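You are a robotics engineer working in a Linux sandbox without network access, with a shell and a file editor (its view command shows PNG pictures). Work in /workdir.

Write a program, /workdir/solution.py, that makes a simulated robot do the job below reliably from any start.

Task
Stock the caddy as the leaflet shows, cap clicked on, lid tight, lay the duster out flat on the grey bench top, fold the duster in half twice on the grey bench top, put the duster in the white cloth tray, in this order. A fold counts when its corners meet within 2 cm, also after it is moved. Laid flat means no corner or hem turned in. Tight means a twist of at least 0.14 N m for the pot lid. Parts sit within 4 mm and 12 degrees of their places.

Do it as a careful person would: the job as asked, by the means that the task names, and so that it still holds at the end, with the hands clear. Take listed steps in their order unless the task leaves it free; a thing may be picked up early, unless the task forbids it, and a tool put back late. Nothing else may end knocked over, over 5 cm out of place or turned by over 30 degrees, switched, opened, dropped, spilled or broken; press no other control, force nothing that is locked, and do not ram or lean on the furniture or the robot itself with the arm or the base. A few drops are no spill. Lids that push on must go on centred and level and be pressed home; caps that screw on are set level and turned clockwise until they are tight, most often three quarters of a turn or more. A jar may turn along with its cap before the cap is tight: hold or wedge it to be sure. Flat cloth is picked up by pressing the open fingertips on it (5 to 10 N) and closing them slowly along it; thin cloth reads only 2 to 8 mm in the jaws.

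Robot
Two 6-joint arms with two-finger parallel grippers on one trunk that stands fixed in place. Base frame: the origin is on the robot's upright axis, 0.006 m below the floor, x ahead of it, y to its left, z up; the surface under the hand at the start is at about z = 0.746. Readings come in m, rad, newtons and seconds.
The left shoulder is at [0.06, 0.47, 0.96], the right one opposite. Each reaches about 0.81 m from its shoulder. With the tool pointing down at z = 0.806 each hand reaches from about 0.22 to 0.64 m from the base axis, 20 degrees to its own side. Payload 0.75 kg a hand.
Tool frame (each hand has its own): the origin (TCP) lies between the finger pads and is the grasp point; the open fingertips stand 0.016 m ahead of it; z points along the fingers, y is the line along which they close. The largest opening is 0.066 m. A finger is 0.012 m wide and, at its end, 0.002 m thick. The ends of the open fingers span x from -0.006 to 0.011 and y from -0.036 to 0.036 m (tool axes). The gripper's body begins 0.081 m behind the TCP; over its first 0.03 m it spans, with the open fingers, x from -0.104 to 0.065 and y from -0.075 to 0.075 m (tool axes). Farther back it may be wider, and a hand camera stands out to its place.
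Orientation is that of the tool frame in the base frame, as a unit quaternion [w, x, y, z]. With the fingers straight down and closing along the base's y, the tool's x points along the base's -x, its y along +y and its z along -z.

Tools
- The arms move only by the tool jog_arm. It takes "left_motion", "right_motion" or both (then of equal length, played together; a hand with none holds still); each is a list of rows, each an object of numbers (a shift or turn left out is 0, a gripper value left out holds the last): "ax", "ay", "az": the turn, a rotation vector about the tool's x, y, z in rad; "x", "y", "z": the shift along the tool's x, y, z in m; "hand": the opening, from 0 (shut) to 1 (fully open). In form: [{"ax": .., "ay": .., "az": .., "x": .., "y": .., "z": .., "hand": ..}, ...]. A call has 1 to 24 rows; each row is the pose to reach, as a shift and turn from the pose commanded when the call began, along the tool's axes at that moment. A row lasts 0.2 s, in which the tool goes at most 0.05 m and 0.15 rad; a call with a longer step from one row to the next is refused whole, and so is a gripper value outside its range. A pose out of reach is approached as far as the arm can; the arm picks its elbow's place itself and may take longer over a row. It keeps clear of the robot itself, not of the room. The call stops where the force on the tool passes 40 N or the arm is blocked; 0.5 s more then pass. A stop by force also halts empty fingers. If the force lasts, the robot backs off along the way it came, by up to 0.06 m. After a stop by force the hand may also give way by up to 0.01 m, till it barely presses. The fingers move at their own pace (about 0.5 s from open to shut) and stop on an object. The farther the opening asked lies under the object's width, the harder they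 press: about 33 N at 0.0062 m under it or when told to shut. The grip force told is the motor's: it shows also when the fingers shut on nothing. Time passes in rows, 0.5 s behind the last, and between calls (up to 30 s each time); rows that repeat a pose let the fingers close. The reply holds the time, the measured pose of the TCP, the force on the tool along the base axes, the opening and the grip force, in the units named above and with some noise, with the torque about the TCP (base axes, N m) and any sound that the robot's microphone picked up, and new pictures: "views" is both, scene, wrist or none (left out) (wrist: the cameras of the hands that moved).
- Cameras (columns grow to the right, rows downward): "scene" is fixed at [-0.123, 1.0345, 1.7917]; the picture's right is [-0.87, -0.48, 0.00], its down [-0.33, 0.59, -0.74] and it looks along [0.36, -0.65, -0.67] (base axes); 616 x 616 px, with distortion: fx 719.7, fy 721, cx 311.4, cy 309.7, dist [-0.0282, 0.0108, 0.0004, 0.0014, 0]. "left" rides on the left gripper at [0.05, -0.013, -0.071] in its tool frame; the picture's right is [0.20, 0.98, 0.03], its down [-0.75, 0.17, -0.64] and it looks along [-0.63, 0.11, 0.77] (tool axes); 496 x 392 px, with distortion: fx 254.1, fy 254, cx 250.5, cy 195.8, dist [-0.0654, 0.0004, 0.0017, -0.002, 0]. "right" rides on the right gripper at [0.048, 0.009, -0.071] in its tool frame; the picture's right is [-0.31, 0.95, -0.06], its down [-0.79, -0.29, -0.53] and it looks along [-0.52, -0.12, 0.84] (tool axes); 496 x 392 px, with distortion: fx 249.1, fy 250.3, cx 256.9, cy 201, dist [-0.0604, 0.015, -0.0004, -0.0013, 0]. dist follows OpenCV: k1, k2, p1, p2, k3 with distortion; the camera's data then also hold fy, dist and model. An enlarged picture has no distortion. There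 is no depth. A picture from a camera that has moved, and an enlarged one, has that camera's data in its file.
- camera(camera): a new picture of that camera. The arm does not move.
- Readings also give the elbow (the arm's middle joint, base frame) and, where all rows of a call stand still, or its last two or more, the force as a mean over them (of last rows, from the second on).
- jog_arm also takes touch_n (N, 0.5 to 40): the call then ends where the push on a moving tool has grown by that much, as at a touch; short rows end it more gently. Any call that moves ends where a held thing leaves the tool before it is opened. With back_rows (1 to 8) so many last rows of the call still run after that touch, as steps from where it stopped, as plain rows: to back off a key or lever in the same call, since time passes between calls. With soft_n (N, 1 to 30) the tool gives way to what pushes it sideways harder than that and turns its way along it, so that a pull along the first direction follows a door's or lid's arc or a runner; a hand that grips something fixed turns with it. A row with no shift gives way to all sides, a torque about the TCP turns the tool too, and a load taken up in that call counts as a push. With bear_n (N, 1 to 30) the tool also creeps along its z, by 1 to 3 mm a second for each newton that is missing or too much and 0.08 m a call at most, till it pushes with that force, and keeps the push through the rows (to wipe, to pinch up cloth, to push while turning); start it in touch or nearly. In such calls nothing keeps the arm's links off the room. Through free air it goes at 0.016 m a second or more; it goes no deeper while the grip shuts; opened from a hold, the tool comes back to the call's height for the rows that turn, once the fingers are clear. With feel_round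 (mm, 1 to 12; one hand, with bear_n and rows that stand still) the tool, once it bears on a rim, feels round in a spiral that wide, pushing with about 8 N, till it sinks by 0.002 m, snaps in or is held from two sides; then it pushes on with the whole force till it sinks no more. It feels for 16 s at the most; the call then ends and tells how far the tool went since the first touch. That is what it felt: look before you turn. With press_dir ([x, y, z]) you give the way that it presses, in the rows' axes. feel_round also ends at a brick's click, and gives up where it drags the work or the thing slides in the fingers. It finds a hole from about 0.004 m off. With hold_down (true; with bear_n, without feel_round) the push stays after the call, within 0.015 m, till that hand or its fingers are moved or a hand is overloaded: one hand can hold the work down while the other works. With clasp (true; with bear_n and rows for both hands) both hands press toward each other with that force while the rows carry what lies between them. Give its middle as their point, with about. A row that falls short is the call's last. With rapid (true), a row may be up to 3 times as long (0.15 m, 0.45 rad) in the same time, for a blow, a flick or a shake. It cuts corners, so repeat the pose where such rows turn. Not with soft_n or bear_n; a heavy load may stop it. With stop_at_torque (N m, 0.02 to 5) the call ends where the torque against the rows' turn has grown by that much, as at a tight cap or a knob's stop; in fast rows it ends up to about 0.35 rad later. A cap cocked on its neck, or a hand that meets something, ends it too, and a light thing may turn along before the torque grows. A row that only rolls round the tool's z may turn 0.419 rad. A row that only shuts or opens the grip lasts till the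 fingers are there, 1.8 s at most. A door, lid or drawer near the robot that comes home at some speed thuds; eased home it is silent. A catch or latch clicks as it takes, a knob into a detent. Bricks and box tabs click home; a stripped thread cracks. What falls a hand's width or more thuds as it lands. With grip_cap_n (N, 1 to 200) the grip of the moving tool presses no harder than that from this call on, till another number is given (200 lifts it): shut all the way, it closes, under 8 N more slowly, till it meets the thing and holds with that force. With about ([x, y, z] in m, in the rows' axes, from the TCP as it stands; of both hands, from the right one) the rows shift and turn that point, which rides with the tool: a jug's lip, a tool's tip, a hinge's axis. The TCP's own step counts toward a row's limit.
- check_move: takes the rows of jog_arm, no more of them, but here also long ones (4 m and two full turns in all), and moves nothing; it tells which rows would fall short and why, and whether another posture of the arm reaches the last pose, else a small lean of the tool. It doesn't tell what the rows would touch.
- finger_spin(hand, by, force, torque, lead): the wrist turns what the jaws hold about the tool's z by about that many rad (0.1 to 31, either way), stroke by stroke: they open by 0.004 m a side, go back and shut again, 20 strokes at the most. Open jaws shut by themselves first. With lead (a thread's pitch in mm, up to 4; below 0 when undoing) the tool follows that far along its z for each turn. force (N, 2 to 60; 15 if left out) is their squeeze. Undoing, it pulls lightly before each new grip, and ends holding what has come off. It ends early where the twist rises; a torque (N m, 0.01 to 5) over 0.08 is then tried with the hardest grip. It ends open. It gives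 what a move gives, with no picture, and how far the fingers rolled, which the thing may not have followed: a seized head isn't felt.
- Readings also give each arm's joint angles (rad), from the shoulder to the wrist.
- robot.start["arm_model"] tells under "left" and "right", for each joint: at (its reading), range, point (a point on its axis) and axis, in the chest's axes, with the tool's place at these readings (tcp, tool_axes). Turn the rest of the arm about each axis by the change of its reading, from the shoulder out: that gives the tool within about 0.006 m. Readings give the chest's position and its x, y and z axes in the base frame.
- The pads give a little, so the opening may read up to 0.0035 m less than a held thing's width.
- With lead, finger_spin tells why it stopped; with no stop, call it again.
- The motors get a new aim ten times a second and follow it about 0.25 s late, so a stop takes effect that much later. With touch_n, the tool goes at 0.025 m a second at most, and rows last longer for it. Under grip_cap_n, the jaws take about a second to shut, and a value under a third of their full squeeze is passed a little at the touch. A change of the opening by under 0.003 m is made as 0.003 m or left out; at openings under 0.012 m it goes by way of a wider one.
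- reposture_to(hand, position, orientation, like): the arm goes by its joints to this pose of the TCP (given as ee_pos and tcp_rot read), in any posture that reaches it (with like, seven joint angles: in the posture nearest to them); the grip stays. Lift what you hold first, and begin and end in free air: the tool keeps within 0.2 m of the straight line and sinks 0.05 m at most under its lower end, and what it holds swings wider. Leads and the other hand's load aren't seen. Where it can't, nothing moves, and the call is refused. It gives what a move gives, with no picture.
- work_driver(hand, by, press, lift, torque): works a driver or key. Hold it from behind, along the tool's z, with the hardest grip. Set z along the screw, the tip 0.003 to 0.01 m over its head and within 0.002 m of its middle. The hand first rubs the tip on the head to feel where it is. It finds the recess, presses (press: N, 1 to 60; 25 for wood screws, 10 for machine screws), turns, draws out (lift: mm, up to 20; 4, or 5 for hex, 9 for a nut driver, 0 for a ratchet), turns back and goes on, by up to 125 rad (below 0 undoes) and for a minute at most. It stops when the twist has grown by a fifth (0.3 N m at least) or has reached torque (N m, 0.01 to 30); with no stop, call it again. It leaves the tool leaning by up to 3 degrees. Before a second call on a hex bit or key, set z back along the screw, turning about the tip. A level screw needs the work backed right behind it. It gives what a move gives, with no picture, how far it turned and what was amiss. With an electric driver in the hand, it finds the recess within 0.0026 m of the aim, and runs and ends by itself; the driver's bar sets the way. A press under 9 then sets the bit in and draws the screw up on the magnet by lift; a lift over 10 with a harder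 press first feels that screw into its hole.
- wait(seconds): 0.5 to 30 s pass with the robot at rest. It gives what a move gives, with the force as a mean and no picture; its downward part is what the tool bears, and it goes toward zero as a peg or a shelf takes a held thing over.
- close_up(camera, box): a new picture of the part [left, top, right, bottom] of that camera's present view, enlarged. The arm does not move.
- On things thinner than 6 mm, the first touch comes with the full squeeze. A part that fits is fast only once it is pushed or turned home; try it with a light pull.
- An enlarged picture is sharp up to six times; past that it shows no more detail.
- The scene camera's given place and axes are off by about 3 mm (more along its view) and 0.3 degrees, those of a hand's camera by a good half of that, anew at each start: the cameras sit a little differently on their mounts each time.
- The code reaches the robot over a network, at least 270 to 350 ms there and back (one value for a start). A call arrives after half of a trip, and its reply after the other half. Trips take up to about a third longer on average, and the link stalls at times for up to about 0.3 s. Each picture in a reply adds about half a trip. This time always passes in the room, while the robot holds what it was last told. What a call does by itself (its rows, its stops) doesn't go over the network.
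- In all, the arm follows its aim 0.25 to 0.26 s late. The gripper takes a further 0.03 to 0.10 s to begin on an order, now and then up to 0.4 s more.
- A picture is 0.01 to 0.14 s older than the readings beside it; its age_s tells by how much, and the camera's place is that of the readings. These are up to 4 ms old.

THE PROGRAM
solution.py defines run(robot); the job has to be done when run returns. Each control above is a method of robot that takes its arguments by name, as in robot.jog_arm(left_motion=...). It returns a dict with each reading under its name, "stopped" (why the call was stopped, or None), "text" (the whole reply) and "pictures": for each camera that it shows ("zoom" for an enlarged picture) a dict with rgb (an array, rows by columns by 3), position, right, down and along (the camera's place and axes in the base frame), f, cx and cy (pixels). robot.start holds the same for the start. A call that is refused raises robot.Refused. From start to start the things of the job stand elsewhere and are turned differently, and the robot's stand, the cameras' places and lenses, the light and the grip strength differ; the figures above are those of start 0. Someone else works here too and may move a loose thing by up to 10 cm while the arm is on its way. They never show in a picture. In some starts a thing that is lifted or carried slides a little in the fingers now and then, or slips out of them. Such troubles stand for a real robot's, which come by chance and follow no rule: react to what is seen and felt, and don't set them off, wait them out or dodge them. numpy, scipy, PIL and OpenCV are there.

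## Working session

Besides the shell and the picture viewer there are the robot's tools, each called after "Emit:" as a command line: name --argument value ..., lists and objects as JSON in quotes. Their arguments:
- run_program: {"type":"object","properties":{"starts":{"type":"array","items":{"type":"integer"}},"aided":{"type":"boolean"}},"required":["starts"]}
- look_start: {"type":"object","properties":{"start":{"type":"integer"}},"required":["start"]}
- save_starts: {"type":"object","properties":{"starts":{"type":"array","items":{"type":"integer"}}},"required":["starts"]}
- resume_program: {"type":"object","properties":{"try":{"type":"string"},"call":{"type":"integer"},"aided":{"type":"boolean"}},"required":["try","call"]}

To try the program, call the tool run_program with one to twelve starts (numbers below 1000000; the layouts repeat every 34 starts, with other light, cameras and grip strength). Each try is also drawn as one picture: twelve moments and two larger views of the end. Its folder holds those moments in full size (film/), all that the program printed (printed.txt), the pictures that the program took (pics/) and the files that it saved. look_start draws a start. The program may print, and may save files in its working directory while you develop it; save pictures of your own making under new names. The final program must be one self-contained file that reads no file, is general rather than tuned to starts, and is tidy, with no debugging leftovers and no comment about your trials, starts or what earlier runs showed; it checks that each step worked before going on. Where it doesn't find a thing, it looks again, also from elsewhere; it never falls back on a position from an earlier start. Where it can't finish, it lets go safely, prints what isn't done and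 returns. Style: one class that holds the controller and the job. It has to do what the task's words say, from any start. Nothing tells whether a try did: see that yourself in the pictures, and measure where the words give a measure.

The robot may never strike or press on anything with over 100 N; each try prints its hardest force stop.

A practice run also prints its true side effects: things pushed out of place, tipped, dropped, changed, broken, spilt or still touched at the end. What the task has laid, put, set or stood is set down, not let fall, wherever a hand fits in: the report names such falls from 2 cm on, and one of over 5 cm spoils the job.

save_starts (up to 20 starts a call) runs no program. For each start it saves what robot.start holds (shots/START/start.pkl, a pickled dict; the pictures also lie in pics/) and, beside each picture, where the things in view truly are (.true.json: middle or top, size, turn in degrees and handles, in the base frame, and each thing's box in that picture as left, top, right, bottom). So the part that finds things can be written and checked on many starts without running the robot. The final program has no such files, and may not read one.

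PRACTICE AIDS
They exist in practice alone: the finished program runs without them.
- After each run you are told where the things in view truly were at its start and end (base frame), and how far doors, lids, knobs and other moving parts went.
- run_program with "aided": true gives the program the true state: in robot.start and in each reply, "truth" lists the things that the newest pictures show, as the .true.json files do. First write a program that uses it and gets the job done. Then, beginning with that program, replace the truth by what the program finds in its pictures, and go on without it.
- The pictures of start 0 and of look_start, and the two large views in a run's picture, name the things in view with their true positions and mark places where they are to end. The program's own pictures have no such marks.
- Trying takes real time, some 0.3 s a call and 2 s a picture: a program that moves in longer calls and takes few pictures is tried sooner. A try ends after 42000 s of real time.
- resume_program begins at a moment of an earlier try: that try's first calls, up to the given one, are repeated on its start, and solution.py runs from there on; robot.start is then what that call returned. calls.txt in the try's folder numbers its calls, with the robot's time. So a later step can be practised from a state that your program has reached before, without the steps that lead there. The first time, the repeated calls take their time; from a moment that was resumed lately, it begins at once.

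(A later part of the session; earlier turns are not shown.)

```bash
cd /workdir && cat dev/util.py tmp/rim.py; grep -n '"tray"' src/*.py | grep -v 70_cloth | cut -c1-200
```

```text
import sys,glob,json,pickle;sys.path[:0]=['/workdir/dev','/workdir/tmp']
from lib import *
from mont import mont
def views(run):
    """call number -> (view loader, log entry)"""
    run=sorted(glob.glob(f'/workdir/runs/{run}*'),key=len)[0];log=pickle.load(open(run+'/log.pkl','rb'))
    fs=sorted(glob.glob(run+'/pics/*.png'),key=lambda f:int(f.split('/')[-1].split('_')[0]));ls=[l for l in log if l['control'] in('camera','close_up')]
    fs=fs[len(fs)-len(ls):]
    return {l['n']:(f,l) for f,l in zip(fs,ls)}
def load(e):
    f,l=e;p=json.load(open(f[:-3]+'json'));p['rgb']=cv2.imread(f)[...,::-1];return make_view(p,l['frame'],l['grey'])
def state(run,name=''):
    run=sorted(glob.glob(f'/workdir/runs/{run}*'),key=len)[0];f=sorted(glob.glob(f'{run}/state_*{name}.pkl'),key=lambda f:int(f.split('state_')[1].split('_')[0]))[-1]
    j=Dev.__new__(Dev);j.__dict__.update(pickle.load(open(f,'rb')));j.note=print;return j
def bgr(im): return (im*150).clip(0,255).astype(np.uint8)[...,::-1].copy()
def topdown(v,c,half=.25,cell=.001): return bgr(sample(v['image'],project(v,level_grid(np.array(c),half,cell)[::-1,::-1].transpose(1,0,2))))
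from dev.util import *
def seen(run,n):
    j=state(run,f'{n}_seen');Vs=views(run);vs=[load(Vs[n-1]),load(Vs[n])]
    grid=level_grid(flat(j.place['duster'][:3,3])+j.level*UP,.3,.0015)
    return j,rim_of(np.maximum(j.cloth_chart(vs,grid+.002*UP),0),grid),vs
src/10_head.py:68:BOXES = {"caddy": CADDY_SIZE, "tray": TRAY_SIZE, "rest": REST_SIZE, "duster": (0.19, 0.19, 0.055)}
src/10_head.py:86:STANDING = ("leaflet", "duster", "tray", "rest", "lid", "cap", "can", "oil", "pot")
src/10_head.py:305:        elif name == "tray":
src/20_vision.py:202:    elif name == "tray":
src/50_find.py:167:        return name == "stone" and "tray" in self.place and np.abs(
src/50_find.py:168:            distance_to("tray", self.place["tray"], carry(frame, [0.02 * UP, 0.08 * UP]))).max() < 0.018
```

```bash
cd /workdir && export PYTHONPATH=$PYTHONPATH:. && cat > tmp/tr0.py <<'E'
from dev.util import *
import re,os
D=[]
for d in sorted(glob.glob('runs/1[0-2][0-9]_start*')):
    if not os.path.exists(d+'/notes.txt') or not os.path.exists(d+'/log.pkl'): continue
    T=open(d+'/notes.txt').read();run=d.split('/')[1]
    ns=[(int(m[1]),m[2]) for m in re.finditer(r'^\[(\d+) [\d.]+\] (tray|in tray) ',T,re.M)]
    if not ns or not glob.glob(d+'/state_*'): continue
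    try: Vs=views(run); j=state(run)
    except Exception as e: print(run,e); continue
    log=pickle.load(open(d+'/log.pkl','rb'))
    for n,k in ns:
        if n not in Vs or Vs[n][1]['args']['camera']=='scene': continue
        t=[t for l in log if l['n']<=n for t in l['reply'].get('truth',[]) if t['name'] in('white cloth tray','cloth tray')]
        if not t or not hasattr(j,'caddy0'): continue
        t=t[-1];F=inverse(j.to_true())@pose(about_z(np.radians(t['yaw'])),t['centre']);F[2,3]=j.level
        D.append(dict(run=run,n=n,kind=k,e=Vs[n],true=F,bench=j.bench,level=j.level))
pickle.dump(D,open('tmp/trays.pkl','wb'));print(len(D),sum(d['kind']=='tray' for d in D))
ims=[]
for d in [d for d in D if d['kind']=='tray'][::6][:21]+[d for d in D if d['kind']!='tray'][::2][-21:]:
    v=load(d['e']);im=topdown(v,d['true'][:3,3]+.012*UP,.22,.002);cv2.putText(im,d['run'][:3]+d['run'][9:]+' '+str(d['n']),(2,12),0,.4,(0,0,255));ims.append(im)
while len(ims)%7: ims.append(ims[0]*0)
cv2.imwrite('tmp/o.png',np.vstack([np.hstack(ims[i:i+7]) for i in range(0,len(ims),7)]))
E
python tmp/tr0.py
```

```text
101 72
```

View /workdir/tmp/o.png

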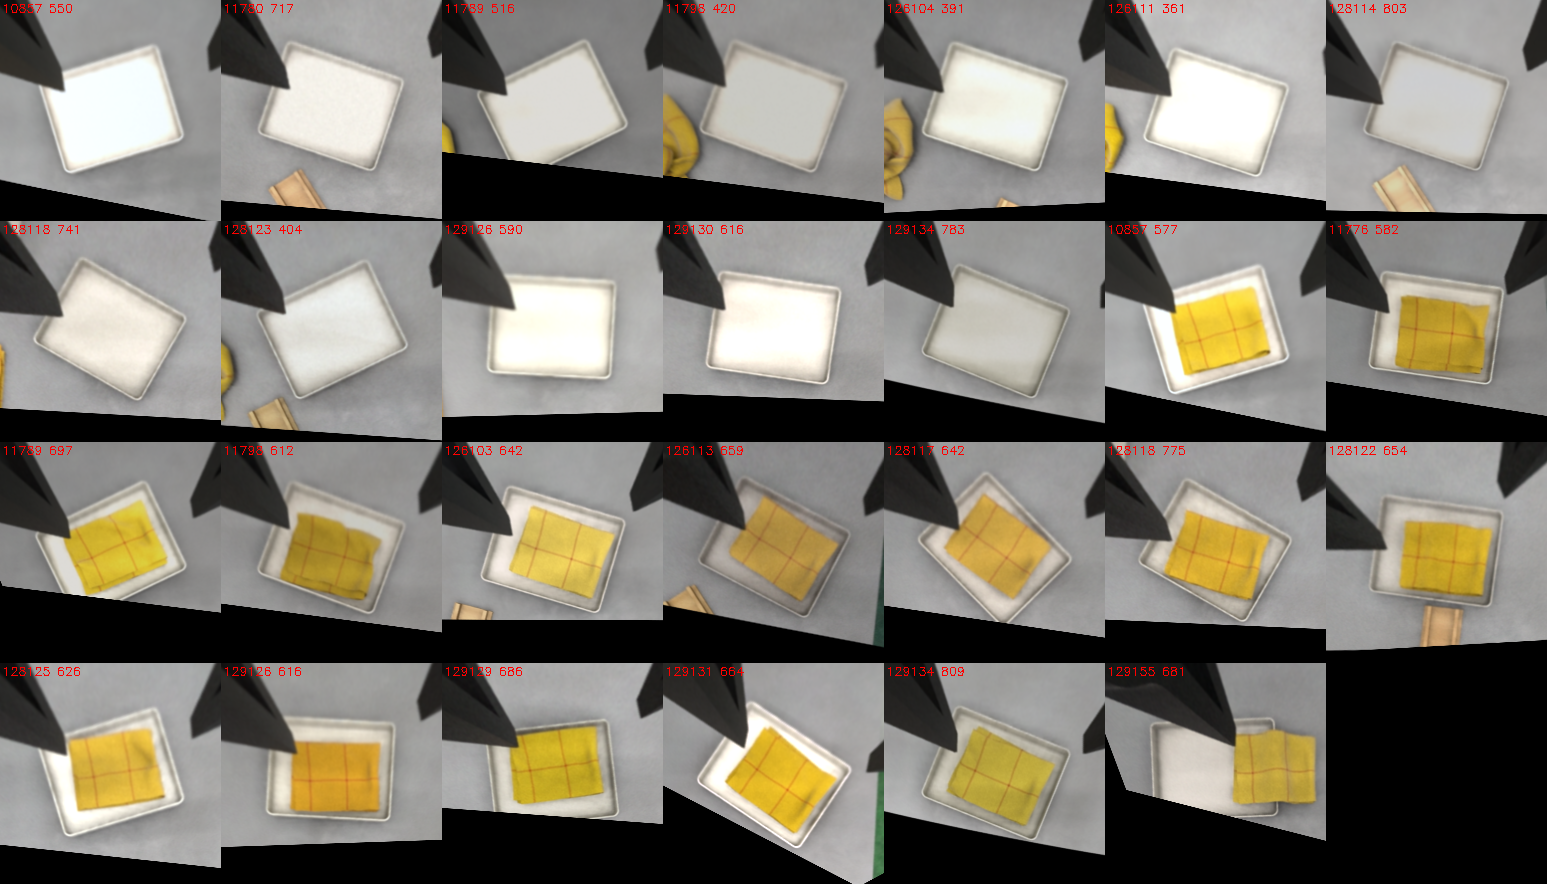

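```bash
cd /workdir && export PYTHONPATH=$PYTHONPATH:. && cat > tmp/tr1.py <<'E'
from dev.util import *
import time
def fit_tray(view, near):
    grid = level_grid(near + TRAY_SIZE[2] * UP, 0.3, 0.002)
    white = sample(view["image"].min(2), project(view, grid))
    ridge = 1 - (cv2.morphologyEx(white, cv2.MORPH_OPEN, np.ones((5, 5))) + 0.01) / (white + 0.01)
    def pattern(x, y):
        out = np.abs(np.maximum(np.abs(x) - TRAY_SIZE[0] / 2, np.abs(y) - TRAY_SIZE[1] / 2) + 0.0015)
        return ramp(out, 0.004, 0.001)
    found = match_pattern(ramp(ridge, 0.01, 0.07) * ramp(white, 0.6, 0.8), grid, pattern, 0.16, np.arange(0, np.pi, 0.025))
    return found
R=[];rng=np.random.default_rng(0)
for d in pickle.load(open('tmp/trays.pkl','rb')):
    v=load(d['e']);t=time.time();found=fit_tray(v,d['true'][:3,3]+flat(rng.uniform(-.09,.09,3)));s,f=found[0]
    s2=max([a for a,g in found if length((g-f)[:3,3])>.02 or abs(np.sin(bearing(g[:,0])-bearing(f[:,0])))>.3])
    m=six_of(inverse(d['true'])@f);a=np.degrees(wrap(2*m[2])/2)
    R.append((s,s2,*((f-d['true'])[:2,3]*1000),a))
    if length(m[3:5])>.008 or abs(a)>2 or s<1.4*s2: print(d['run'],d['n'],d['kind'],np.array(R[-1]))
R=np.array(R);print(np.percentile(R,[0,5,50,95,100],axis=0),(R[:,0]/R[:,1]).min(),time.time()-t)
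E
python tmp/tr1.py; python dev/show.py outside_box
```

```text
126_start111 361 tray [ 0.74  0.41 -8.11 -2.56 -0.74]
126_start111 564 tray [ 0.76  0.42 -8.02 -0.55 -0.74]
128_start120 763 in tray [ 0.52  0.39 -5.39  0.63  0.48]
129_start131 638 tray [ 0.66  0.38 -8.48  0.05 -0.65]
129_start131 664 in tray [ 0.75  0.44 -7.99 -0.6  -0.65]
[[ 0.36  0.24 -8.48 -3.44 -1.34]
 [ 0.55  0.33 -6.89 -3.12 -1.3 ]
 [ 0.73  0.4  -0.73 -0.86  0.03]
 [ 0.82  0.43  4.42  0.66  1.1 ]
 [ 0.88  0.45  6.32  1.4   1.56]] 1.3408514689118345 0.5064339637756348
def outside_box(x, y, size):
    return np.maximum(np.abs(x) - size[0] / 2, np.abs(y) - size[1] / 2)
```

```bash
cd /workdir && export PYTHONPATH=$PYTHONPATH:. && cp -r src src_bak_129 && cat > tmp/e2.py <<'E'
from dev.ed import *
put('70_cloth.py','find_tray','''
    def find_tray(self):
        """Take the tray's place and turn from above; gives the hand's view of it, or None if it is too far."""
        for _ in range(3):
            if "tray" not in self.place:
                self.locate("tray")
            guess = self.place["tray"][:3, 3]
            hand = self.nearer_hand(guess)
            if not self.hover(hand, guess, 0.39):
                return None
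            view = self.look(hand)
            score, self.place["tray"] = match_tray(view, guess)
            self.note('tray', score, self.miss('tray', self.place["tray"])); self.draw(view, outline_of("tray"), self.place["tray"], 'tray')  #D
            if score < 0.3:
                del self.place["tray"]
            elif length(self.place["tray"][:3, 3] - guess) < 0.05:
                return view
        raise RuntimeError("the tray was not found")
''')
put('70_cloth.py','see_in_tray','''
    def see_in_tray(self):
        """The duster's rim as a hand's camera sees it from above, if its middle is in the tray."""
        view, middle = self.find_tray(), self.place["tray"][:3, 3] + TRAY_FLOOR * UP
        if view is None:
            raise RuntimeError("the tray is out of reach")
        grid = level_grid(middle + 0.008 * UP, 0.24, 0.0015)
        rim = rim_of(np.maximum(self.cloth_chart([view], grid), 0), grid - 0.008 * UP)
        if rim is not None: self.cloth_note([view], rim)  #D
        return rim if rim is not None and length(rim.mean(0) - middle) < 0.08 else None
''')
sub('70_cloth.py','self.see_in_tray(hand)','self.see_in_tray()')
s=open('src/20_vision.py').read()
i=s.index('def rim_of(')
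s=s[:i]+'''def match_tray(view, near):
    """The tray's pose near a place, by its rim, which shows as a thin light line: (score, pose)."""
    grid = level_grid(near + TRAY_SIZE[2] * UP, 0.3, 0.002)
    white = sample(view["image"].min(2), project(view, grid))
    ridge = 1 - (cv2.morphologyEx(white, cv2.MORPH_OPEN, np.ones((5, 5))) + 0.01) / (white + 0.01)
    return match_pattern(ramp(ridge, 0.01, 0.07) * ramp(white, 0.6, 0.8), grid - TRAY_SIZE[2] * UP,
                         lambda x, y: ramp(np.abs(outside_box(x, y, TRAY_SIZE) + 0.0015), 0.004, 0.001),
                         0.16, np.arange(0, np.pi, 0.025))[0]


'''+s[i:]
open('src/20_vision.py','w').write(s)
E
python tmp/e2.py && python build.py - && sed -n 330,560p src/60_stock.py
```

```text
UNKNOWN in_tool
unused: {'work'} set()
                self.note('track', shares, self.caddy_fits(view, frame, shares[0], 8 * reach), (frame - self.place["caddy"])[:3, 3] * 1000, self.miss("caddy", frame))  #D
                if self.caddy_fits(view, frame, shares[0], 8 * reach):
                    return self.move_caddy(frame)
            self.draw(view, caddy_outline, frame, 'track')  #D
        self.lost["caddy"] = self.place["caddy"][:3, 3]
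        raise RuntimeError("the caddy is not where it was")

    def check_load(self, hand):
        """Measure how a part sits in the hand, and where the caddy under it stands; gives whether the part showed well."""
        name = self.held[hand][0]
        points = np.vstack([self.extent(name, self.load_pose(hand), 0.008),
                            carry(self.seat(name, CADDY_SIZE[2]), box_corners((0.06, 0.06, 0)))])
        views = [self.look(hand, points), self.look("scene", points)]
        guess, pivot = self.load_pose(hand), GRIP_AT[name] * UP
        self.track_caddy(views[0])
        spread = np.array([0.015, 0.05, 0.05 * (name in BARS), 0.002, 0.001, 0.003])
        score, frame = self.fit_load(views, name, guess, pivot)
        self.note('load', name, 'polish', score, (frame - guess)[:3, 3] * 1000)  #D
        frame, found, _ = fit_pose(views, outline_of(name, True), frame, spread / 2, (0.0012, 0.0007), pivot)
        self.note('   fit', found, (frame - guess)[:3, 3] * 1000, np.degrees(turn_vector((inverse(guess) @ frame)[:3, :3])), self.miss(name, frame))  #D
        for view in views: self.draw(view, [outline_of(name), caddy_outline], [frame, self.place["caddy"]], 'held_' + name)  #D
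        self.held[hand] = (name, inverse(self.tool(hand)) @ frame)
        return score > 0.27 or name not in BARS

    def upright(self, hand, name):
        """The tool pose near the present one that has the load upright at its seat."""
        frame = self.load_pose(hand)
        return pose(swing(frame[:3, 2], UP) @ frame[:3, :3], self.seat(name)[:3, 3]) @ inverse(self.held[hand][1])

    def foot_height(self, hand):
        return self.load_pose(hand)[2, 3] - self.level

    def enter(self, hand, name, aside):
        """Lower a part past the rim, stirring it if it stands on that; gives whether it went in."""
        _, home, rim, _ = SEATS[name]
        tool = shifted(self.upright(hand, name), aside + (rim - home) * UP)
        for gap in (0.008, 0.0035):
            if gap > 0.005 or self.foot_height(hand) > rim + gap + 0.001:
                self.approach(hand, tool, (gap,))
        self.note('over', (self.load_pose(hand) - self.seat(name, rim))[:3, 3] * 1000, self.q[hand])  #D
        self.slide(hand, shifted(tool, -0.004 * UP), 0.003, touching=True)
        for radius in (0.0025, 0.0035, 0.0045, 0.006, 0.0):
            self.note('down', (self.load_pose(hand) - self.seat(name, rim))[:3, 3] * 1000, self.force(hand))  #D
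            if self.foot_height(hand) < rim - 0.0025:
                return True
            if radius:
                self.stir(hand, radius)
        return False

    def sink(self, hand, name):
        """Lower a part that has entered; gives whether it got home without leaning over."""
        _, home, rim, _ = SEATS[name]
        urge, stalls = 0.0, 0
        while stalls < 4:
            before = self.foot_height(hand)
            goal = max(before - (0.005 if before > rim - 0.006 else 0.009), home - 0.002)
            self.slide(hand, shifted(self.upright(hand, name), (goal - home - urge) * UP), 0.005, touching=True)
            self.note('sink', (self.load_pose(hand) - self.seat(name))[:3, 3] * 1000, self.force(hand))  #D
            height = self.foot_height(hand)
            if length(flat((self.load_pose(hand) - self.seat(name))[:3, 3])) > 0.003 + 0.25 * (rim - height):
                return False
            if height < home + (0.0035 if name in BARS else 0.002) or name == "cap":
                break
            urge = np.clip(urge + 0.6 * (height - goal), 0.0, 0.005)
            if height > before - 0.002:
                stalls += 1
                self.stir(hand, 0.003)
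        if stalls and name in BARS and self.foot_height(hand) < home + 0.004:
            load = self.held[hand]
            self.check_load(hand)
            seen, self.held[hand] = self.load_pose(hand), load
            return seen[2, 2] > np.cos(0.12) and length((seen - self.seat(name))[:3, 3]) < 0.014
        return name == "cap" or self.foot_height(hand) < home + 0.004

    def fit_in(self, hand):
        """Bring the held part home in the caddy."""
        name = self.held[hand][0]
        hole, home, rim, clear = SEATS[name]
        placing = self.best_placing(hand, self.held[hand], self.seat(name), ("caddy", hole))
        if not placing:
            return self.put_aside(hand)
        self.travel(hand, self.posture(hand, shifted(placing[1], (clear - home + 0.03) * UP)))
        self.clicked = False
        for attempt in range(7):
            load = self.held[hand]
            for gap in (0.018 if name == "cap" else 0.012, 0.075):
                self.held[hand] = load
                self.slide(hand, shifted(self.upright(hand, name), (rim - home + gap) * UP), 0.012)
                if self.check_load(hand):
                    break
            if self.load_pose(hand)[2, 2] < np.cos(0.15):
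                return self.slide(hand, shifted(self.tool(hand), 0.025 * UP))
            if self.enter(hand, name, 0.002 * (attempt > 1) * heading(attempt * 2.4)) and self.sink(hand, name):
                break
            self.slide(hand, shifted(self.tool(hand), (rim + 0.005 - self.foot_height(hand)) * UP), 0.008, touching=True)
        else:
            raise RuntimeError(f"the {name} doesn't go in")
        if name == "cap":
            for force in (10, 18, 24, 28):
                self.push(hand, force)
                if self.clicked:
                    break
            if not self.clicked and self.foot_height(hand) > home - 0.001:
                self.note('NO SNAP', (self.load_pose(hand) - self.seat(name))[:3, 3] * 1000)  #D
                raise RuntimeError("the cap doesn't click on")
        self.place[name] = self.load_pose(hand)
        self.seated.append(name)
        self.let_go(hand)

    def caddy_views(self):
        """Ever new views of the caddy and what stands in it."""
        points = np.vstack([self.caddy_corners(margin=0.01), self.caddy_corners() + 0.09 * UP])
        self.park(points)
        yield self.look("scene", points)
        for yaw in (-0.5, 0.5):
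            if self.hover(self.stocker, points.mean(0), 0.3, yaw):
                yield self.look(self.stocker, points)

    def check_seat(self, name):
        """Look whether a part that the hand has let go of sits in its place."""
        def outline(eye):
            return [(points[shown], directions[shown], colour) for points, directions, colour in outline_of(name, True)(eye)
                    for shown in [points[:, 2] > CADDY_SIZE[2] + 0.002 - SEATS[name][1]] if shown.any()]

        for view in self.caddy_views():
            self.track_caddy(view)
            score, frame = polish([view], outline, self.seat(name), [0.02, 0.02, 0.4 * (name in BARS), 0.001, 0.001, 0.002], 0 * UP)
            self.note('seat', name, score, (frame - self.seat(name))[:3, 3] * 1000, np.degrees(np.arccos(frame[2, 2])), self.miss(name, self.seat(name)))  #D
            self.draw(view, outline, frame, 'seat_' + name)  #D
            if score > {"rod": 0.47, "stone": 0.4, "oil": 0.35}.get(name, 0.25):
                return
        self.seated.remove(name)
        self.lost[name] = self.lost["caddy"] = self.place.pop(name)[:3, 3]
        raise RuntimeError(f"the {name} didn't stay in its place")

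    def lid_stroke(self, hand):
        """Tool poses that turn the lid clockwise, as far and as upright as there is room for."""
        frame, options = self.seat("lid"), []
        way = bearing(frame[:3, 3] - SHOULDER[hand])
        for lean in (0.0, 0.15, 0.3, 0.45, 0.6, 0.75, 0.9):
            runs, last = [[]], None
            for yaw in np.arange(2.6, -2.6, -0.1):
                tool = pose(about_z(way + yaw), frame[:3, 3]) @ inverse(grip_of(0.006, lean))
                q = self.posture(hand, tool)
                if last is not None and np.abs(q - last).max() > 0.35:
                    runs.append([])
                if self.ease(hand, tool, 0.058, ("lid", "pot"), None, (0.025, 0.055), 0.002) is None or q[1] > JOINT_HIGH[1] - 0.03:
                    runs.append([])
                else:
                    runs[-1].append(tool)
                last = q
            stroke = max(runs, key=len)
            bend = min((self.posture(hand, tool)[2] for tool in stroke[len(stroke) // 2:][:1]), default=0.0)
            options.append((min(len(stroke), 16) + 9 * (len(stroke) > 4) - 10 * lean - 8 * max(0.0, 0.85 - bend), stroke))
        stroke = max(options, key=lambda option: option[0])[1]
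        if len(stroke) < 4:
            raise RuntimeError("there is no room to turn the lid")
        return stroke[max(0, len(stroke) // 2 - 10):][:20]

    def wedged(self, hand, tools, tilts):
        """Postures that tilt the pot, held by its lid, in its hole."""
        pivot = self.seat("pot", 0.018)[:3, 3]
        return [self.posture(hand, shifted(hinge(turn(unit(flat(tool[:3, 0])) * tilt), pivot) @ tool, 0.0176 * abs(tilt) * UP))
                for tool, tilt in zip(tools, np.broadcast_to(tilts, len(tools)))]

    def twist(self, hand, stroke, force, tilt=0.0):
        """Turn the lid by one stroke; gives the twist that is felt at its end.

        The pot is kept from turning along by pressing it down, or more firmly by
        tilting it so that it wedges in its hole.
        """
        def aims(tools, parts):
            path = self.wedged(hand, tools, tilt * np.array(parts))
            return {hand: self.lead(hand, path) + [self.strain(hand, q, force * part) for q, part in zip(path, parts)]}

        self.approach(hand, stroke[0], (0.016, 0.005, 0.0))
        self.set_jaws(hand, 0.0)
        if not self.holds(hand, "lid"):
            raise RuntimeError("the jaws missed the lid")
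        self.play(aims(stroke[:1] * 4, (0.25, 0.5, 0.75, 1.0)))
        stopped = self.play(aims(stroke, [1.0] * len(stroke)), stop_at_torque=0.24)["stopped"] or ""
        felt = 0.24 if "torque" in stopped else self.now[hand + "_moment"][2]
        self.note('twist', force, tilt, felt, self.force(hand), self.now[hand + '_moment'], self.width(hand), self.now[hand + '_grasp_force'])  #D
        end = np.argmax([tool[:3, 1] @ self.tool(hand)[:3, 1] for tool in stroke])
        self.play(aims([stroke[end]] * 3, (0.6, 0.2, 0.0)))
        self.set_jaws(hand, 0.058)
        raised = [shifted(tool, 0.05 * UP) for tool in stroke[end::-1]]
        self.follow({hand: self.straight_path(hand, stroke[end], raised[0]) + self.straight_path(hand, raised[0], raised[-1])})
        view = self.look(hand, self.extent("pot", margin=0.035))
        self.note('REL', [(self.true(n)['yaw'], self.true(n)['tilt'], self.true(n)['centre'][2]) for n in ('lid', 'pot', 'caddy') if self.true(n)])  #D
        self.track_caddy(view)
        return felt

    def tighten_lid(self):
        """Run the lid down its thread, then turn it against the wedged pot till it resists."""
        hand, tilt, firm = self.stocker, 0.19, 0
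        stroke = inverse(pose(np.eye(3), self.seat("lid")[:3, 3])) @ self.lid_stroke(hand)
        self.note('stroke', len(stroke), np.arccos(-stroke[0][2, 2]))  #D

        def here(tools):
            return [shifted(tool, self.seat("lid")[:3, 3]) for tool in tools]

        self.travel(hand, self.posture(hand, shifted(here(stroke)[0], 0.05 * UP)), 0.058)
        self.track_caddy(self.look(hand, self.extent("pot", margin=0.035)))
        while self.lid_turn < 9.0:
            self.twist(hand, here(stroke), 12.0 if self.lid_turn else 7.0)
            self.lid_turn += 0.1 * (len(stroke) - 1)
        ways = [(side, [between(stroke[i], stroke[i + 3], part) for part in np.linspace(0, 1, 10)])
                for side in (-1, 1) for i in range(len(stroke) - 3)]
        side, stroke = max(ways, key=lambda way: min(
            min(joint_room(q), 0.2) + 20 * min(self.clearance(hand, q, 0.046, ("lid", "pot")), 0.012) - 0.03 * way[0]
            for q in self.wedged(hand, here(way[1][::3]), 0.26 * way[0])))
        self.slide(hand, shifted(here(stroke)[0], 0.05 * UP))
        for _ in range(14):
            before = self.place["caddy"]
            felt = self.twist(hand, here(stroke), 6.0, side * tilt)
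            dragged = before[:3, 1] @ self.place["caddy"][:3, 0] < -0.07
            firm += int(felt > 0.21) + int(felt > 0.34) + int(dragged)
            if firm >= 2:
                return
            tilt = min(tilt + 0.02 * (felt <= 0.21 and not dragged), 0.32)
        raise RuntimeError("the lid doesn't get tight")
```

```bash
cd /workdir && bash tmp/f.sh 129_start126 305 318 200; bash tmp/f.sh 129_start126 616 640 200;  bash tmp/f.sh 129_start134 809 850 160 | grep -v search_caddy; grep -E "towed|site|MARK (away|end)" runs/129_start135/notes.txt | cut -c1-160; bash tmp/f.sh 129_start133 150 181 180
```

```text
[305 545.2] sink [-0.5 -0.17 0.28] [-0.9 0.4 6. ]
[309 551.3] track [0.69] True [-0.14 -0.06 0. ] ('vs truth', [-0.5, -0.5, 0.0], -67.0, 0)
[309 551.3] seat brush 0.7221 [-0.53 0.23 -2.56] 0.3462 ('vs truth', [-0.1, -0.7, -0.0], 66.0, 0)
[313 559.6] >> jog_arm stopped in row 3 (right hand): the force on the tool passed its limit at 52 N (the readings are from after the stop); the commanded pose is now the measured one | 
[313 559.6] dragged rod [ 2.04 -1.19 7. ] [-0.7 -0.4 2.3] [ 0.19 0.25 2.42 -0.04 0.49 -0.02]
[314 559.6] SNAP drag [[409, -40, 5], [415, -154, 4], [573, -89, 1], [554, 26, 24]] [0.0661, 0.0] [326, 20]
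[315 563.2] dragged rod [-25.03 -3.45 2.28] [ 3.2 2. -2.6] [ 0.2 0.22 2.53 -0.06 0.42 0.01]
[316 563.2] SNAP drag [[409, -40, 5], [415, -154, 4], [573, -89, 1], [554, 26, 24]] [0.0661, 0.0] [326, 15]

[616 1145.7] cloth area 0.252 sides [179. 138. 175. 140.] dent 6 | (0.26, 22) [[592, -230, 7], [598, -232, 6], [591, -236, 5], [586, -243, 15]] ('GAP', [16, 8, 6, 13, 6, 18])
[616 1145.7] in tray -0.0123
[618 1149.5] track [0.49] True [ 0.07 -0.15 0. ] ('vs truth', [-2.0, -1.2, 0.0], -40.0, 0)
[621 1156.0] closed left lid 0.0458
[622 1161.7] towed lid [ 0.08 -0.17 0. ] [ 14.75 -13.19 -0.51] [-9.2 7.1 3.3]
[624 1164.2] FAILED return_caddy a way leads out of reach
[631 1175.9] search_caddy [0.61] True [0.54 0.23 0.73]
[632 1175.9] search_caddy [0.59] True [0.54 0.23 0.73]
[633 1175.9] search_caddy [0.02] False [0.69 0.12 0.76]
[634 1175.9] search_caddy [0.13] False [0.7 0.1 0.74]

[809 1503.7] cloth area 0.255 sides [177. 135. 176. 147.] dent 6 | (0.27, 30) [[593, -375, 12], [608, -378, 6], [604, -377, 5], [594, -388, 30]] ('GAP', [22, 4,
[809 1503.7] in tray -0.0165
[811 1512.6] track [0.37] True [ 0.08 -0.56 -0. ] ('vs truth', [0.8, -1.3, -0.0], -75.0, 0)
[814 1519.2] closed left lid 0.0449
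[815 1523.6] towed lid [-0.04 -0.12 0. ] [ 2.73 -6.38 -0.26] [-8.5 9.9 -0.1]
[817 1527.1] FAILED return_caddy a way leads out of reach
[830 1548.2] track [0.23] True [-0.08 0.16 0. ] ('vs truth', [0.2, -0.6, 0.0], -100.0, 0)
[833 1554.7] closed left lid 0.0456
[834 1557.3] towed lid [ 0.02 -0.03 0. ] [ 20.16 -10.07 0.85] [-10.2 10.6 5. ]
[844 1568.6] now [0.56 0.15 0.74] [('can', 0.798, 0, -113.0), ('oil', 0.797, 0, 62.0), ('cap', 0.841, 0, 111.0), ('lid', 0.797, 0, -91.0), ('pot', 0.773, 0, -16

[409 771.5] site 2.1662 [ 0.16  0.11 -0.  ] [ 0.42 -0.01  0.75] 0.0
[415 790.0] towed can [ 0.16  0.11 -0.  ] [16.07 -9.18 -0.43] [-14.9  -2.8   5.1]
[425 798.0] site 0.8692 [ 0.04  0.01 -0.  ] [0.42 0.01 0.75] 0.0
[431 815.7] towed can [ 0.04  0.01 -0.  ] [20.19 -7.47  0.34] [-16.5  -3.7   4.6]
[441 823.9] site 0.2201 [0. 0. 0.] [0.42 0.01 0.75] 0.0
[441 823.9] MARK site real 1063 cpu 48
[685 1316.5] MARK away real 2426 cpu 63
[685 1316.5] MARK end real 2426 cpu 63
[150 268.9] confirm lid left 1.0 0.9882 [356.36 200.43 745.4 ] -0.0 ('vs truth', [-0.4, -0.7, 0.2], 79.0, 0)
[152 271.0] confirm lid left 1.0 1.0 [355.98 200.42 745.4 ] -0.0 ('vs truth', [-0.8, -0.7, 0.2], 79.0, 0)
[154 274.4] pick lid [ 0.97 -0.4 0.37] lean 0.65 play 0.016 room 0.286
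[155 276.3] closed left lid 0.0458
[161 287.9] track [0.14] True [ 0. -0.49 0. ] ('vs truth', [-0.0, -0.5, 0.0], -55.0, 0)
[161 287.9] load lid polish 0.381 [-1.19 0.55 0.41]
[161 287.9] fit [0.89 0.12] [-0.93 0.27 0.47] [ 0.58 -0.83 -0. ] ('vs truth', [-0.8, -0.9, 0.3], -147.0, 0)
[163 292.3] over [1.09 1.55 4.15] [ 0.48 0.94 0.98 0.06 0.56 -0.11]
[164 294.4] down [-1.47 -1.04 -4.05] [-1.8 0.6 1.6]
[165 295.9] sink [ 1.22 -1.1 1.58] [-4.7 2.8 1.5]
[169 303.2] track [0.68] True [-0.18 0.33 -0. ] ('vs truth', [-0.2, -0.2, -0.0], -55.0, 0)
[169 303.2] seat lid 0.7188 [ 0.84 -0.16 1.67] 0.1542 ('vs truth', [-1.3, 0.5, -0.3], -147.0, 0)
[169 303.2] FAILED tighten_lid there is no room to turn the lid
[172 307.8] FAILED tighten_lid there is no room to turn the lid
[175 311.9] FAILED tighten_lid there is no room to turn the lid
[178 316.0] FAILED tighten_lid there is no room to turn the lid
[178 316.0] Traceback (most recent call last):
```

```bash
cd /workdir && export PYTHONPATH=$PYTHONPATH:. && grep -E "rod" runs/129_start126/notes.txt | cut -c1-170 | head; cat > tmp/a1.py <<'E'
from dev.util import *
log=pickle.load(open('runs/129_start126/log.pkl','rb'))
for l in log[309:313]:
    r=l['reply'];print(l['n'],l['control'],carry(l['tool']['right'],TIPS)*1000,r.get('right_wrist_force'),r.get('right_grip_width'),[{k:round(v,4) for k,v in x.items() if k in 'xyz' or k=='hand'} for x in l['args'].get('right_motion',[])][-3:])
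j=state('129_start135','685_away')
print({k:v[:2,3] for k,v in j.place.items()},j.caddy_home[:2,3])
T=list(j.tows());print(len(T),[(n,s[:2]) for n,s in T][::6])
e=even_ring(j.caddy_corners()[:4],.02);print({k:distance_to(k,j.place[k],e).min() for k in ('leaflet','tray','rest')},j.bench_margin(e).min())
for lean in LEANS: print(lean,(j.best_hold('left',('lid',grip_of(TOW_AT['lid'],lean)),('lid','pot')) or [None])[0])
E
python tmp/a1.py; python dev/show.py within_reach; python tmp/show.py 2 600 129_start126:314,316
```

```text
[275 474.7] bar rod 0.5763 ('vs truth', [4.6, -0.5, -6.9], 54.0, 98)
[313 559.6] dragged rod [ 2.04 -1.19  7.  ] [-0.7 -0.4  2.3] [ 0.19  0.25  2.42 -0.04  0.49 -0.02]
[315 563.2] dragged rod [-25.03  -3.45   2.28] [ 3.2  2.  -2.6] [ 0.2   0.22  2.53 -0.06  0.42  0.01]
[321 571.4] bar rod 0.4375 ('vs truth', [6.7, -4.2, -3.9], 17.0, 90)
[321 571.4] grip rod [ 2.5  0.  48. ] [ 1.  0. -0.]
[323 582.6] sight rod 0.6329 ('vs truth', [4.8, -3.8, 0.7], 17.0, 90)
[326 587.7] pick rod [ 0.03 -0.28 -0.47] lean 0.1474 play 0.016 room 0.0579
[327 589.5] closed right rod 0.0129
[336 611.0] closed left rod 0.0115
[343 625.6] load rod polish 0.7785 [ 0.34 -0.19  1.61]
310 jog_arm [ 323.06 -420.73  788.23] [4.0, 0.2, -2.1] 0.0 [{'x': 0.1833, 'y': -0.0909, 'z': 0.2485, 'hand': 0.0}, {'x': 0.2046, 'y': -0.0899, 'z': 0.2598, 'hand': 0.0}, {'x': 0.2125, 'y': -0.0892, 'z': 0.2637, 'hand': 0.0}]
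311 jog_arm [ 319.47 -419.41  758.06] [0.7, -0.2, 3.3] 0.0 [{'x': 0.0051, 'y': 0.0045, 'z': 0.028}, {'x': 0.0054, 'y': 0.005, 'z': 0.0328}, {'x': 0.0055, 'y': 0.0052, 'z': 0.0346}]
312 jog_arm [ 322.1  -419.1   750.89] [-5.0, -0.3, 25.4] 0.0 [{'x': 0.0, 'y': 0.0002, 'z': 0.005}, {'x': -0.0008, 'y': 0.0003, 'z': 0.0096}, {'x': -0.001, 'y': -0.001, 'z': 0.0114}]
313 jog_arm [ 323.32 -420.55  751.38] [-0.7, -0.4, 2.3] 0.0 [{'x': 0.0028, 'y': 0.0003, 'z': 0.0072}, {'x': 0.0028, 'y': 0.0003, 'z': 0.0072}, {'x': 0.0028, 'y': 0.0003, 'z': 0.0072}]
{'caddy': array([0.65, 0.39]), 'leaflet': array([0.7 , 0.18]), 'duster': array([ 0.57, -0.35]), 'tray': array([ 0.57, -0.35]), 'rest': array([ 0.31, -0.38]), 'can': array([0.7 , 0.43]), 'oil': array([0.67, 0.38]), 'pot': array([0.63, 0.33]), 'cap': array([0.7 , 0.43]), 'lid': array([0.63, 0.33]), 'brush': array([0.67, 0.46]), 'rod': array([0.63, 0.41]), 'stone': array([0.59, 0.36])} [0.45 0.26]
0 []
{'leaflet': np.float64(0.0175654877168931), 'tray': np.float64(0.5002524257283903), 'rest': np.float64(0.6686979376116978)} 0.033990456252184116
0.0 0.6909710402242729
0.2 1.1037829904899747
-0.2 0.6976775777438713
0.35 1.3672756669296333
-0.4 0.7833687897409934
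0.5 1.3489425507566195
0.65 0.9129774876733351
0.8 0.7492194853112749
0.95 0.7051506315533489
    def within_reach(self, hand, rotation, tips, level_jaws=False):
        """The pose with the fingertips at a place, leaned outward as far as the arm needs it."""
        tool = pose(rotation, tips - rotation @ TIPS)
        axis = np.cross(unit(flat(tips - SHOULDER[hand])), UP)
        if level_jaws:
            axis = rotation[:, 1] * np.sign(rotation[:, 1] @ axis)

        def strained(lean):
            q = self.posture(hand, hinge(turn(axis * lean), tips) @ tool)
            return q[1] > JOINT_HIGH[1] - 0.02 or q[2] < 0.68 or q[4] > 1.85

        lean = 0.0
        if strained(lean):
            for step in 0.6 * 0.5 ** np.arange(9):
                lean += step * strained(lean + step)
        return hinge(turn(axis * lean), tips) @ tool
```

View /workdir/tmp/o.png

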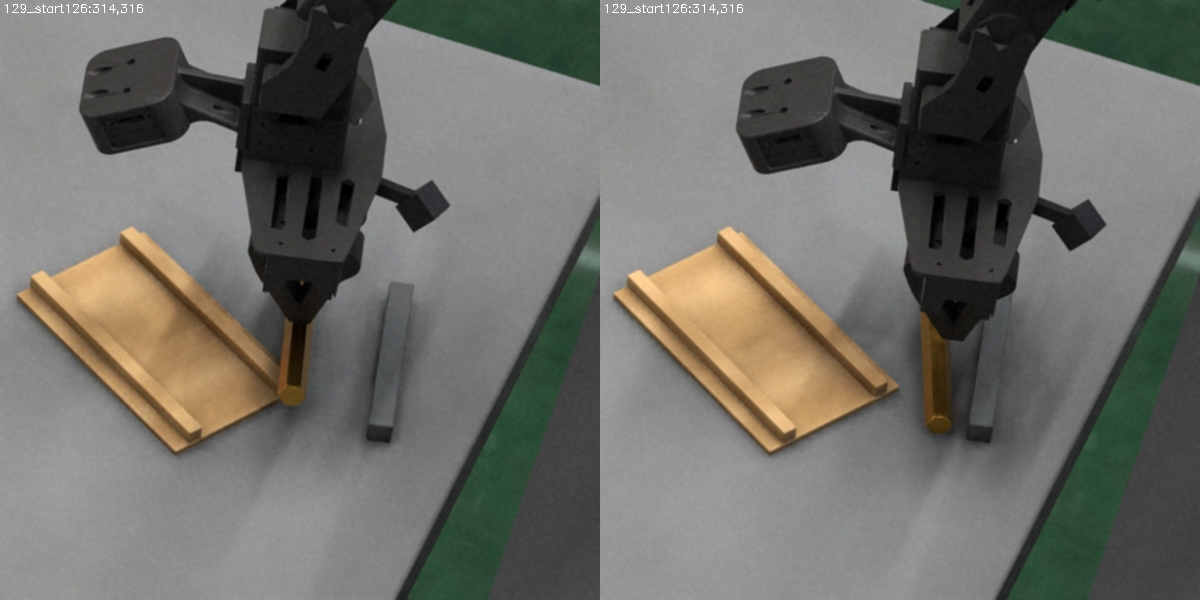

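```bash
cd /workdir && export PYTHONPATH=$PYTHONPATH:. && cat > tmp/e3.py <<'E'
from dev.ed import *
sub('60_stock.py','''        self.approach(hand, tool, (0.015, 0.003))
        self.lost[name] = self.place.pop(name)[:3, 3] * UP + flat(top) + way
        for parts in (np.zeros(3), np.linspace(0, 1, 12)):
            path = [self.posture(hand, between(tool, end, part)) for part in parts]
''','''        self.approach(hand, tool, (0.015,))
        for gap in (0.011, 0.007, 0.003):
            if self.force(hand)[2] < 9:
                self.slide(hand, shifted(tool, gap * UP), touching=True)
        higher = (self.tool(hand) - tool)[2, 3] * (self.force(hand)[2] >= 9) * UP
        self.lost[name] = self.place.pop(name)[:3, 3] * UP + flat(top) + way
        for parts in (np.zeros(3), np.linspace(0, 1, 12)):
            path = [self.posture(hand, shifted(between(tool, end, part), higher)) for part in parts]
''')
sub('60_stock.py','''        seat, skip = self.seat(name), ("caddy", SEATS[name][0])
        option = self.best_carry(self.stocker, name, seat, skip, grips[:-1])
''','''        option = self.best_carry(self.stocker, name, self.seat(name), ("caddy", SEATS[name][0]), grips[:-1])
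''')
sub('60_stock.py','''        if self.seated and not any(self.best_placing(self.stocker, (name, grip), seat, skip) for _, grip in grips[:-1]):
            spot = carry(inverse(self.place["caddy"]), seat[:3, 3])
            return self.tow_toward(lambda caddy: abs(length(flat(carry(caddy, spot) - SHOULDER[self.stocker])) - 0.6))
''','')
sub('60_stock.py','''        if len(stroke) < 4:
            raise''','''        if len(stroke) < 4:
            self.draw_near("lid")
            raise''')
sub('90_job.py','''            elif name in self.place:
                (self''','''            elif name in self.place:
                if not any(self.best_placing(hand, (name, grip_of(GRIP_AT[name], lean)), self.seat(name), ("caddy", SEATS[name][0]))
                           for lean in LEANS[:-1]):
                    self.draw_near(name)
                (self''')
sub('70_cloth.py','''        self.slide(hand, shifted(self.tool(hand), 0.09 * UP))
        self.refind_caddy()''','''        self.slide(hand, self.within_reach(hand, self.tool(hand)[:3, :3], self.tips(hand)[:3, 3] + 0.09 * UP, True))
        self.refind_caddy()''')
put('70_cloth.py','tows','''
    def tows(self):
        """The tows that keep the caddy on the bench and clear of the other things: (part to hold, shift)."""
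        others = set(self.place) - {"caddy", "duster", *self.seated}
        hitches = ["can"] * ("can" in self.seated) + ["lid"] * bool(self.lid_turn)

        def gaps(caddy):
            edge = even_ring(self.caddy_corners(caddy)[:4], 0.02)
            return np.array([self.bench_margin(edge).min(), *(distance_to(thing, self.place[thing], edge).min() for thing in others)])

        least = np.clip(gaps(self.place["caddy"]) - 0.005, 0.008, 0.03)
        for name, way in itertools.product(hitches, np.arange(-5, 6) * 0.15):
            for far in np.arange(0.04, 0.33, 0.03):
                shift = far * np.sign(HOLES[SEATS[name][0]][0]) * heading(bearing(self.place["caddy"][:, 0]) + way)
                if (gaps(self.towed(name, shift)) < least).any():
                    break
                yield name, shift
''')
sub('70_cloth.py','''    def choose_site(self, tows):''','''    def draw_near(self, name):
        """Tow the caddy so that a part's seat comes into easier reach."""
        spot = carry(inverse(self.place["caddy"]), self.seat(name)[:3, 3])
        self.tow_toward(lambda caddy: abs(length(flat(carry(caddy, spot) - SHOULDER[self.stocker])) - 0.6))

    def choose_site(self, tows):''')
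E
python tmp/e3.py && python build.py - && cat > tmp/a1.py <<'E'
from dev.util import *
j=state('129_start135','685_away')
j.tow_caddy=lambda n,s,t,w:(print('TOW',n,s,j.towed(n,s)[:3,3]),j.move_caddy(j.towed(n,s)))
j.return_caddy()
j=state('129_start133');print(j.seated,j.n)
j.tow_caddy=lambda n,s,t,w:(print('TOW',n,s,j.towed(n,s)[:3,3]),j.move_caddy(j.towed(n,s)))
for i in range(2):
  try: print(len(j.lid_stroke('left')))
  except RuntimeError as e: print(e)
E
python tmp/a1.py; python tmp/seq.py '129_*'; python tmp/gap.py '129_*'
```

```text
UNKNOWN in_tool
unused: {'work'} set()
TOW lid [-0.16 -0.15  0.  ] [0.51 0.23 0.75]
['can', 'oil', 'pot', 'cap', 'lid'] 169
TOW can [-0.09  0.05 -0.  ] [0.55 0.25 0.75]
there is no room to turn the lid
19
129_start126 >407:28/275 p>416:47/191 p>425:61/175 nL>453:91/92 fLf>477:99/9* >528:51/264 sw>538:51/266 >587:26/437 >593:26/437 >603:26/440 >616:26/440
129_start127 >399:29/255 p>408:49/231 p>417:60/230 nS>445:84/112 nLf>469:90/93 lS>498:99/3* lLf>523:99/8* >578:51/267 sw>588:50/267 >637:25/443 >643:25/443 >653:26/443 >666:26/441
129_start128 
129_start129 >390:27/258 p>399:45/231 p>408:52/224 p>417:64/238 nL>448:87/88 p>457:83/118 lSf>482:95/70 lL>512:99/6* >596:51/265 sw>606:50/265 >657:25/438 >663:25/438 >673:26/439 >686:26/440
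129_start130 >395:28/278 p>404:38/230 p>413:55/243 nL>440:86/125 p>449:89/101 fLf>474:95/31 nL>502:100/4* >553:51/268 sw>563:51/269 >613:26/436 >619:26/436 >629:27/436 >642:26/435
129_start131 >406:27/276 p>415:55/216 p>424:61/216 nL>461:98/7* fLf>490:98/5* >567:51/266 sw>577:51/266 >635:27/438 >641:27/438 >651:27/438 >664:27/436
129_start132 >404:32/275 p>413:51/201 p>422:59/126 nS>449:74/141 nLf>473:91/57 fL>497:99/8* >583:51/268 sw>593:51/269 >642:26/440 >648:26/440 >658:27/438 >671:26/439
129_start133 
129_start134 >502:30/287 p>514:41/222 p>523:52/224 nS>554:84/88 nLf>578:93/55 fL>608:98/39 nLf>637:100/13 nL>660:99/11 >721:51/265 sw>731:51/267 >780:27/427 >786:27/427 >796:27/428 >809:27/433
129_start135 >444:32/304 p>453:46/225 p>462:58/222 nL>489:85/97 nLf>514:97/26 fL>545:98/7* >596:50/266 sw>606:49/267 >656:26/442 >662:26/442 >672:26/443 >685:26/440
129_start137 >397:29/275 p>406:47/217 p>415:52/191 p>424:60/200 nL>455:85/93 fSf>479:75/116 nS>503:77/137 p>512:85/107 p>521:85/105 nLf>545:87/112 fS>576:78/130 nLf>599:86/113 nL>628:86/122 nLf>652:88/124 rS>680:80/150 nSf>708:98/66 lL>732:95/68 rSf>761:88/73 lL>791:97/64 rSf>819:98/67 lL>848:97/66 rSf>876:98/65 lL>911:95/67 rSf>940:99/60 nS>968:94/119 nSf>1000:98/14 lL>1029:93/87 rSf>1058:88/67 rL>1088:91/58
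129_start155 >433:29/269 p>442:51/254 p>451:65/178 nL>478:95/25 fLf>508:98/4* >582:51/263 sw>592:51/263 >652:26/443 >658:26/443 >668:26/443 >681:24/442
129_start126 f1 528 [363 139 361 143 d6] far 7,-8 near 2,0 max 11
     sw 538 [364 143 363 141 d9] far 4,-14 near 1,-1 max 15
     f2 587 [183 147 184 147 d8] 5,-14 3,1 6,1 z[ 4  1 13 16] max 22 22 14 T19
129_start127 f1 578 [362 140 356 141 d5] far -2,0 near -2,-4 max 6
     sw 588 [355 141 360 141 d6] far -2,0 near -2,-3 max 6
     f2 637 [175 148 181 147 d7] -1,1 0,0 0,1 z[ 2  4  5 10] max 8 8 10 T16
129_start129 f1 596 [363 141 360 138 d6] far -5,-2 near -5,-4 max 11
     sw 606 [363 142 359 139 d6] far -4,-2 near -4,-5 max 12
     f2 657 [182 144 175 146 d8] -5,1 4,-6 0,0 z[1 3 8 9] max 14 14 12 T17
129_start130 f1 553 [362 139 359 138 d5] far 1,-3 near 6,1 max 6
     sw 563 [357 142 358 139 d7] far 1,-2 near 6,2 max 7
     f2 613 [180 148 179 146 d8] 2,-1 -4,3 1,0 z[ 0  1 11 11] max 13 13 13 T17
129_start131 f1 567 [361 139 362 140 d4] far 7,-6 near 5,0 max 11
     sw 577 [362 141 358 142 d6] far 6,-6 near 4,-1 max 11
     f2 635 [176 149 184 153 d12] 4,-3 0,6 6,5 z[ 4  4  9 11] max 12 12 13 T19
129_start132 f1 583 [364 139 356 140 d5] far 0,-8 near 2,0 max 9
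     sw 593 [356 140 362 140 d6] far 0,-8 near 1,0 max 9
     f2 642 [174 146 179 147 d13] -1,-4 4,4 10,-2 z[ 1  2  2 14] max 17 17 14 T14
129_start134 f1 721 [361 139 360 138 d7] far -2,-5 near 5,8 max 13
     sw 731 [357 138 360 141 d6] far -1,-4 near 4,7 max 12
     f2 780 [177 145 182 151 d9] 0,-4 -10,7 -9,-6 z[ 1  3 15 20] max 22 22 21 T30
129_start135 f1 596 [363 141 356 140 d6] far 4,-2 near 1,-3 max 10
     sw 606 [362 141 358 141 d6] far 5,-1 near 2,-3 max 10
     f2 656 [182 146 177 147 d5] 4,1 0,0 2,0 z[ 1  2  5 12] max 11 11 10 T15
129_start155 f1 582 [361 140 359 138 d5] far 0,-1 near 8,-13 max 26
     sw 592 [358 140 360 139 d5] far 0,-1 near 6,-10 max 23
     f2 652 [174 150 181 150 d7] 0,1 -2,1 1,1 z[ 1  2  3 13] max 12 12 11 T14
f1 9 mean [ 1.4 -4.4  2.6 -1.7] sd [4.2 2.9 4.1 5.5]
sw 9 mean [ 0.6 -4.7  2.3 -1.7] sd [3.6 4.4 3.7 4.8]
f2 9 mean [ 0.9 -2.7 -0.4  2.2  2.3 -0. ] sd [3.4 4.9 4.6 4.1 5.3 3. ]
```

```bash
cd /workdir && export PYTHONPATH=$PYTHONPATH:. && python tmp/show.py 6 300 $(for n in 455 479 503 521 545 576 599 628 652 680 708 732 761 791 819 848 876 911 940 968 1000 1029 1058 1088; do echo runs/129_start137/fit_${n}_cloth.jpg; done)
```

```text
(no output)
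```

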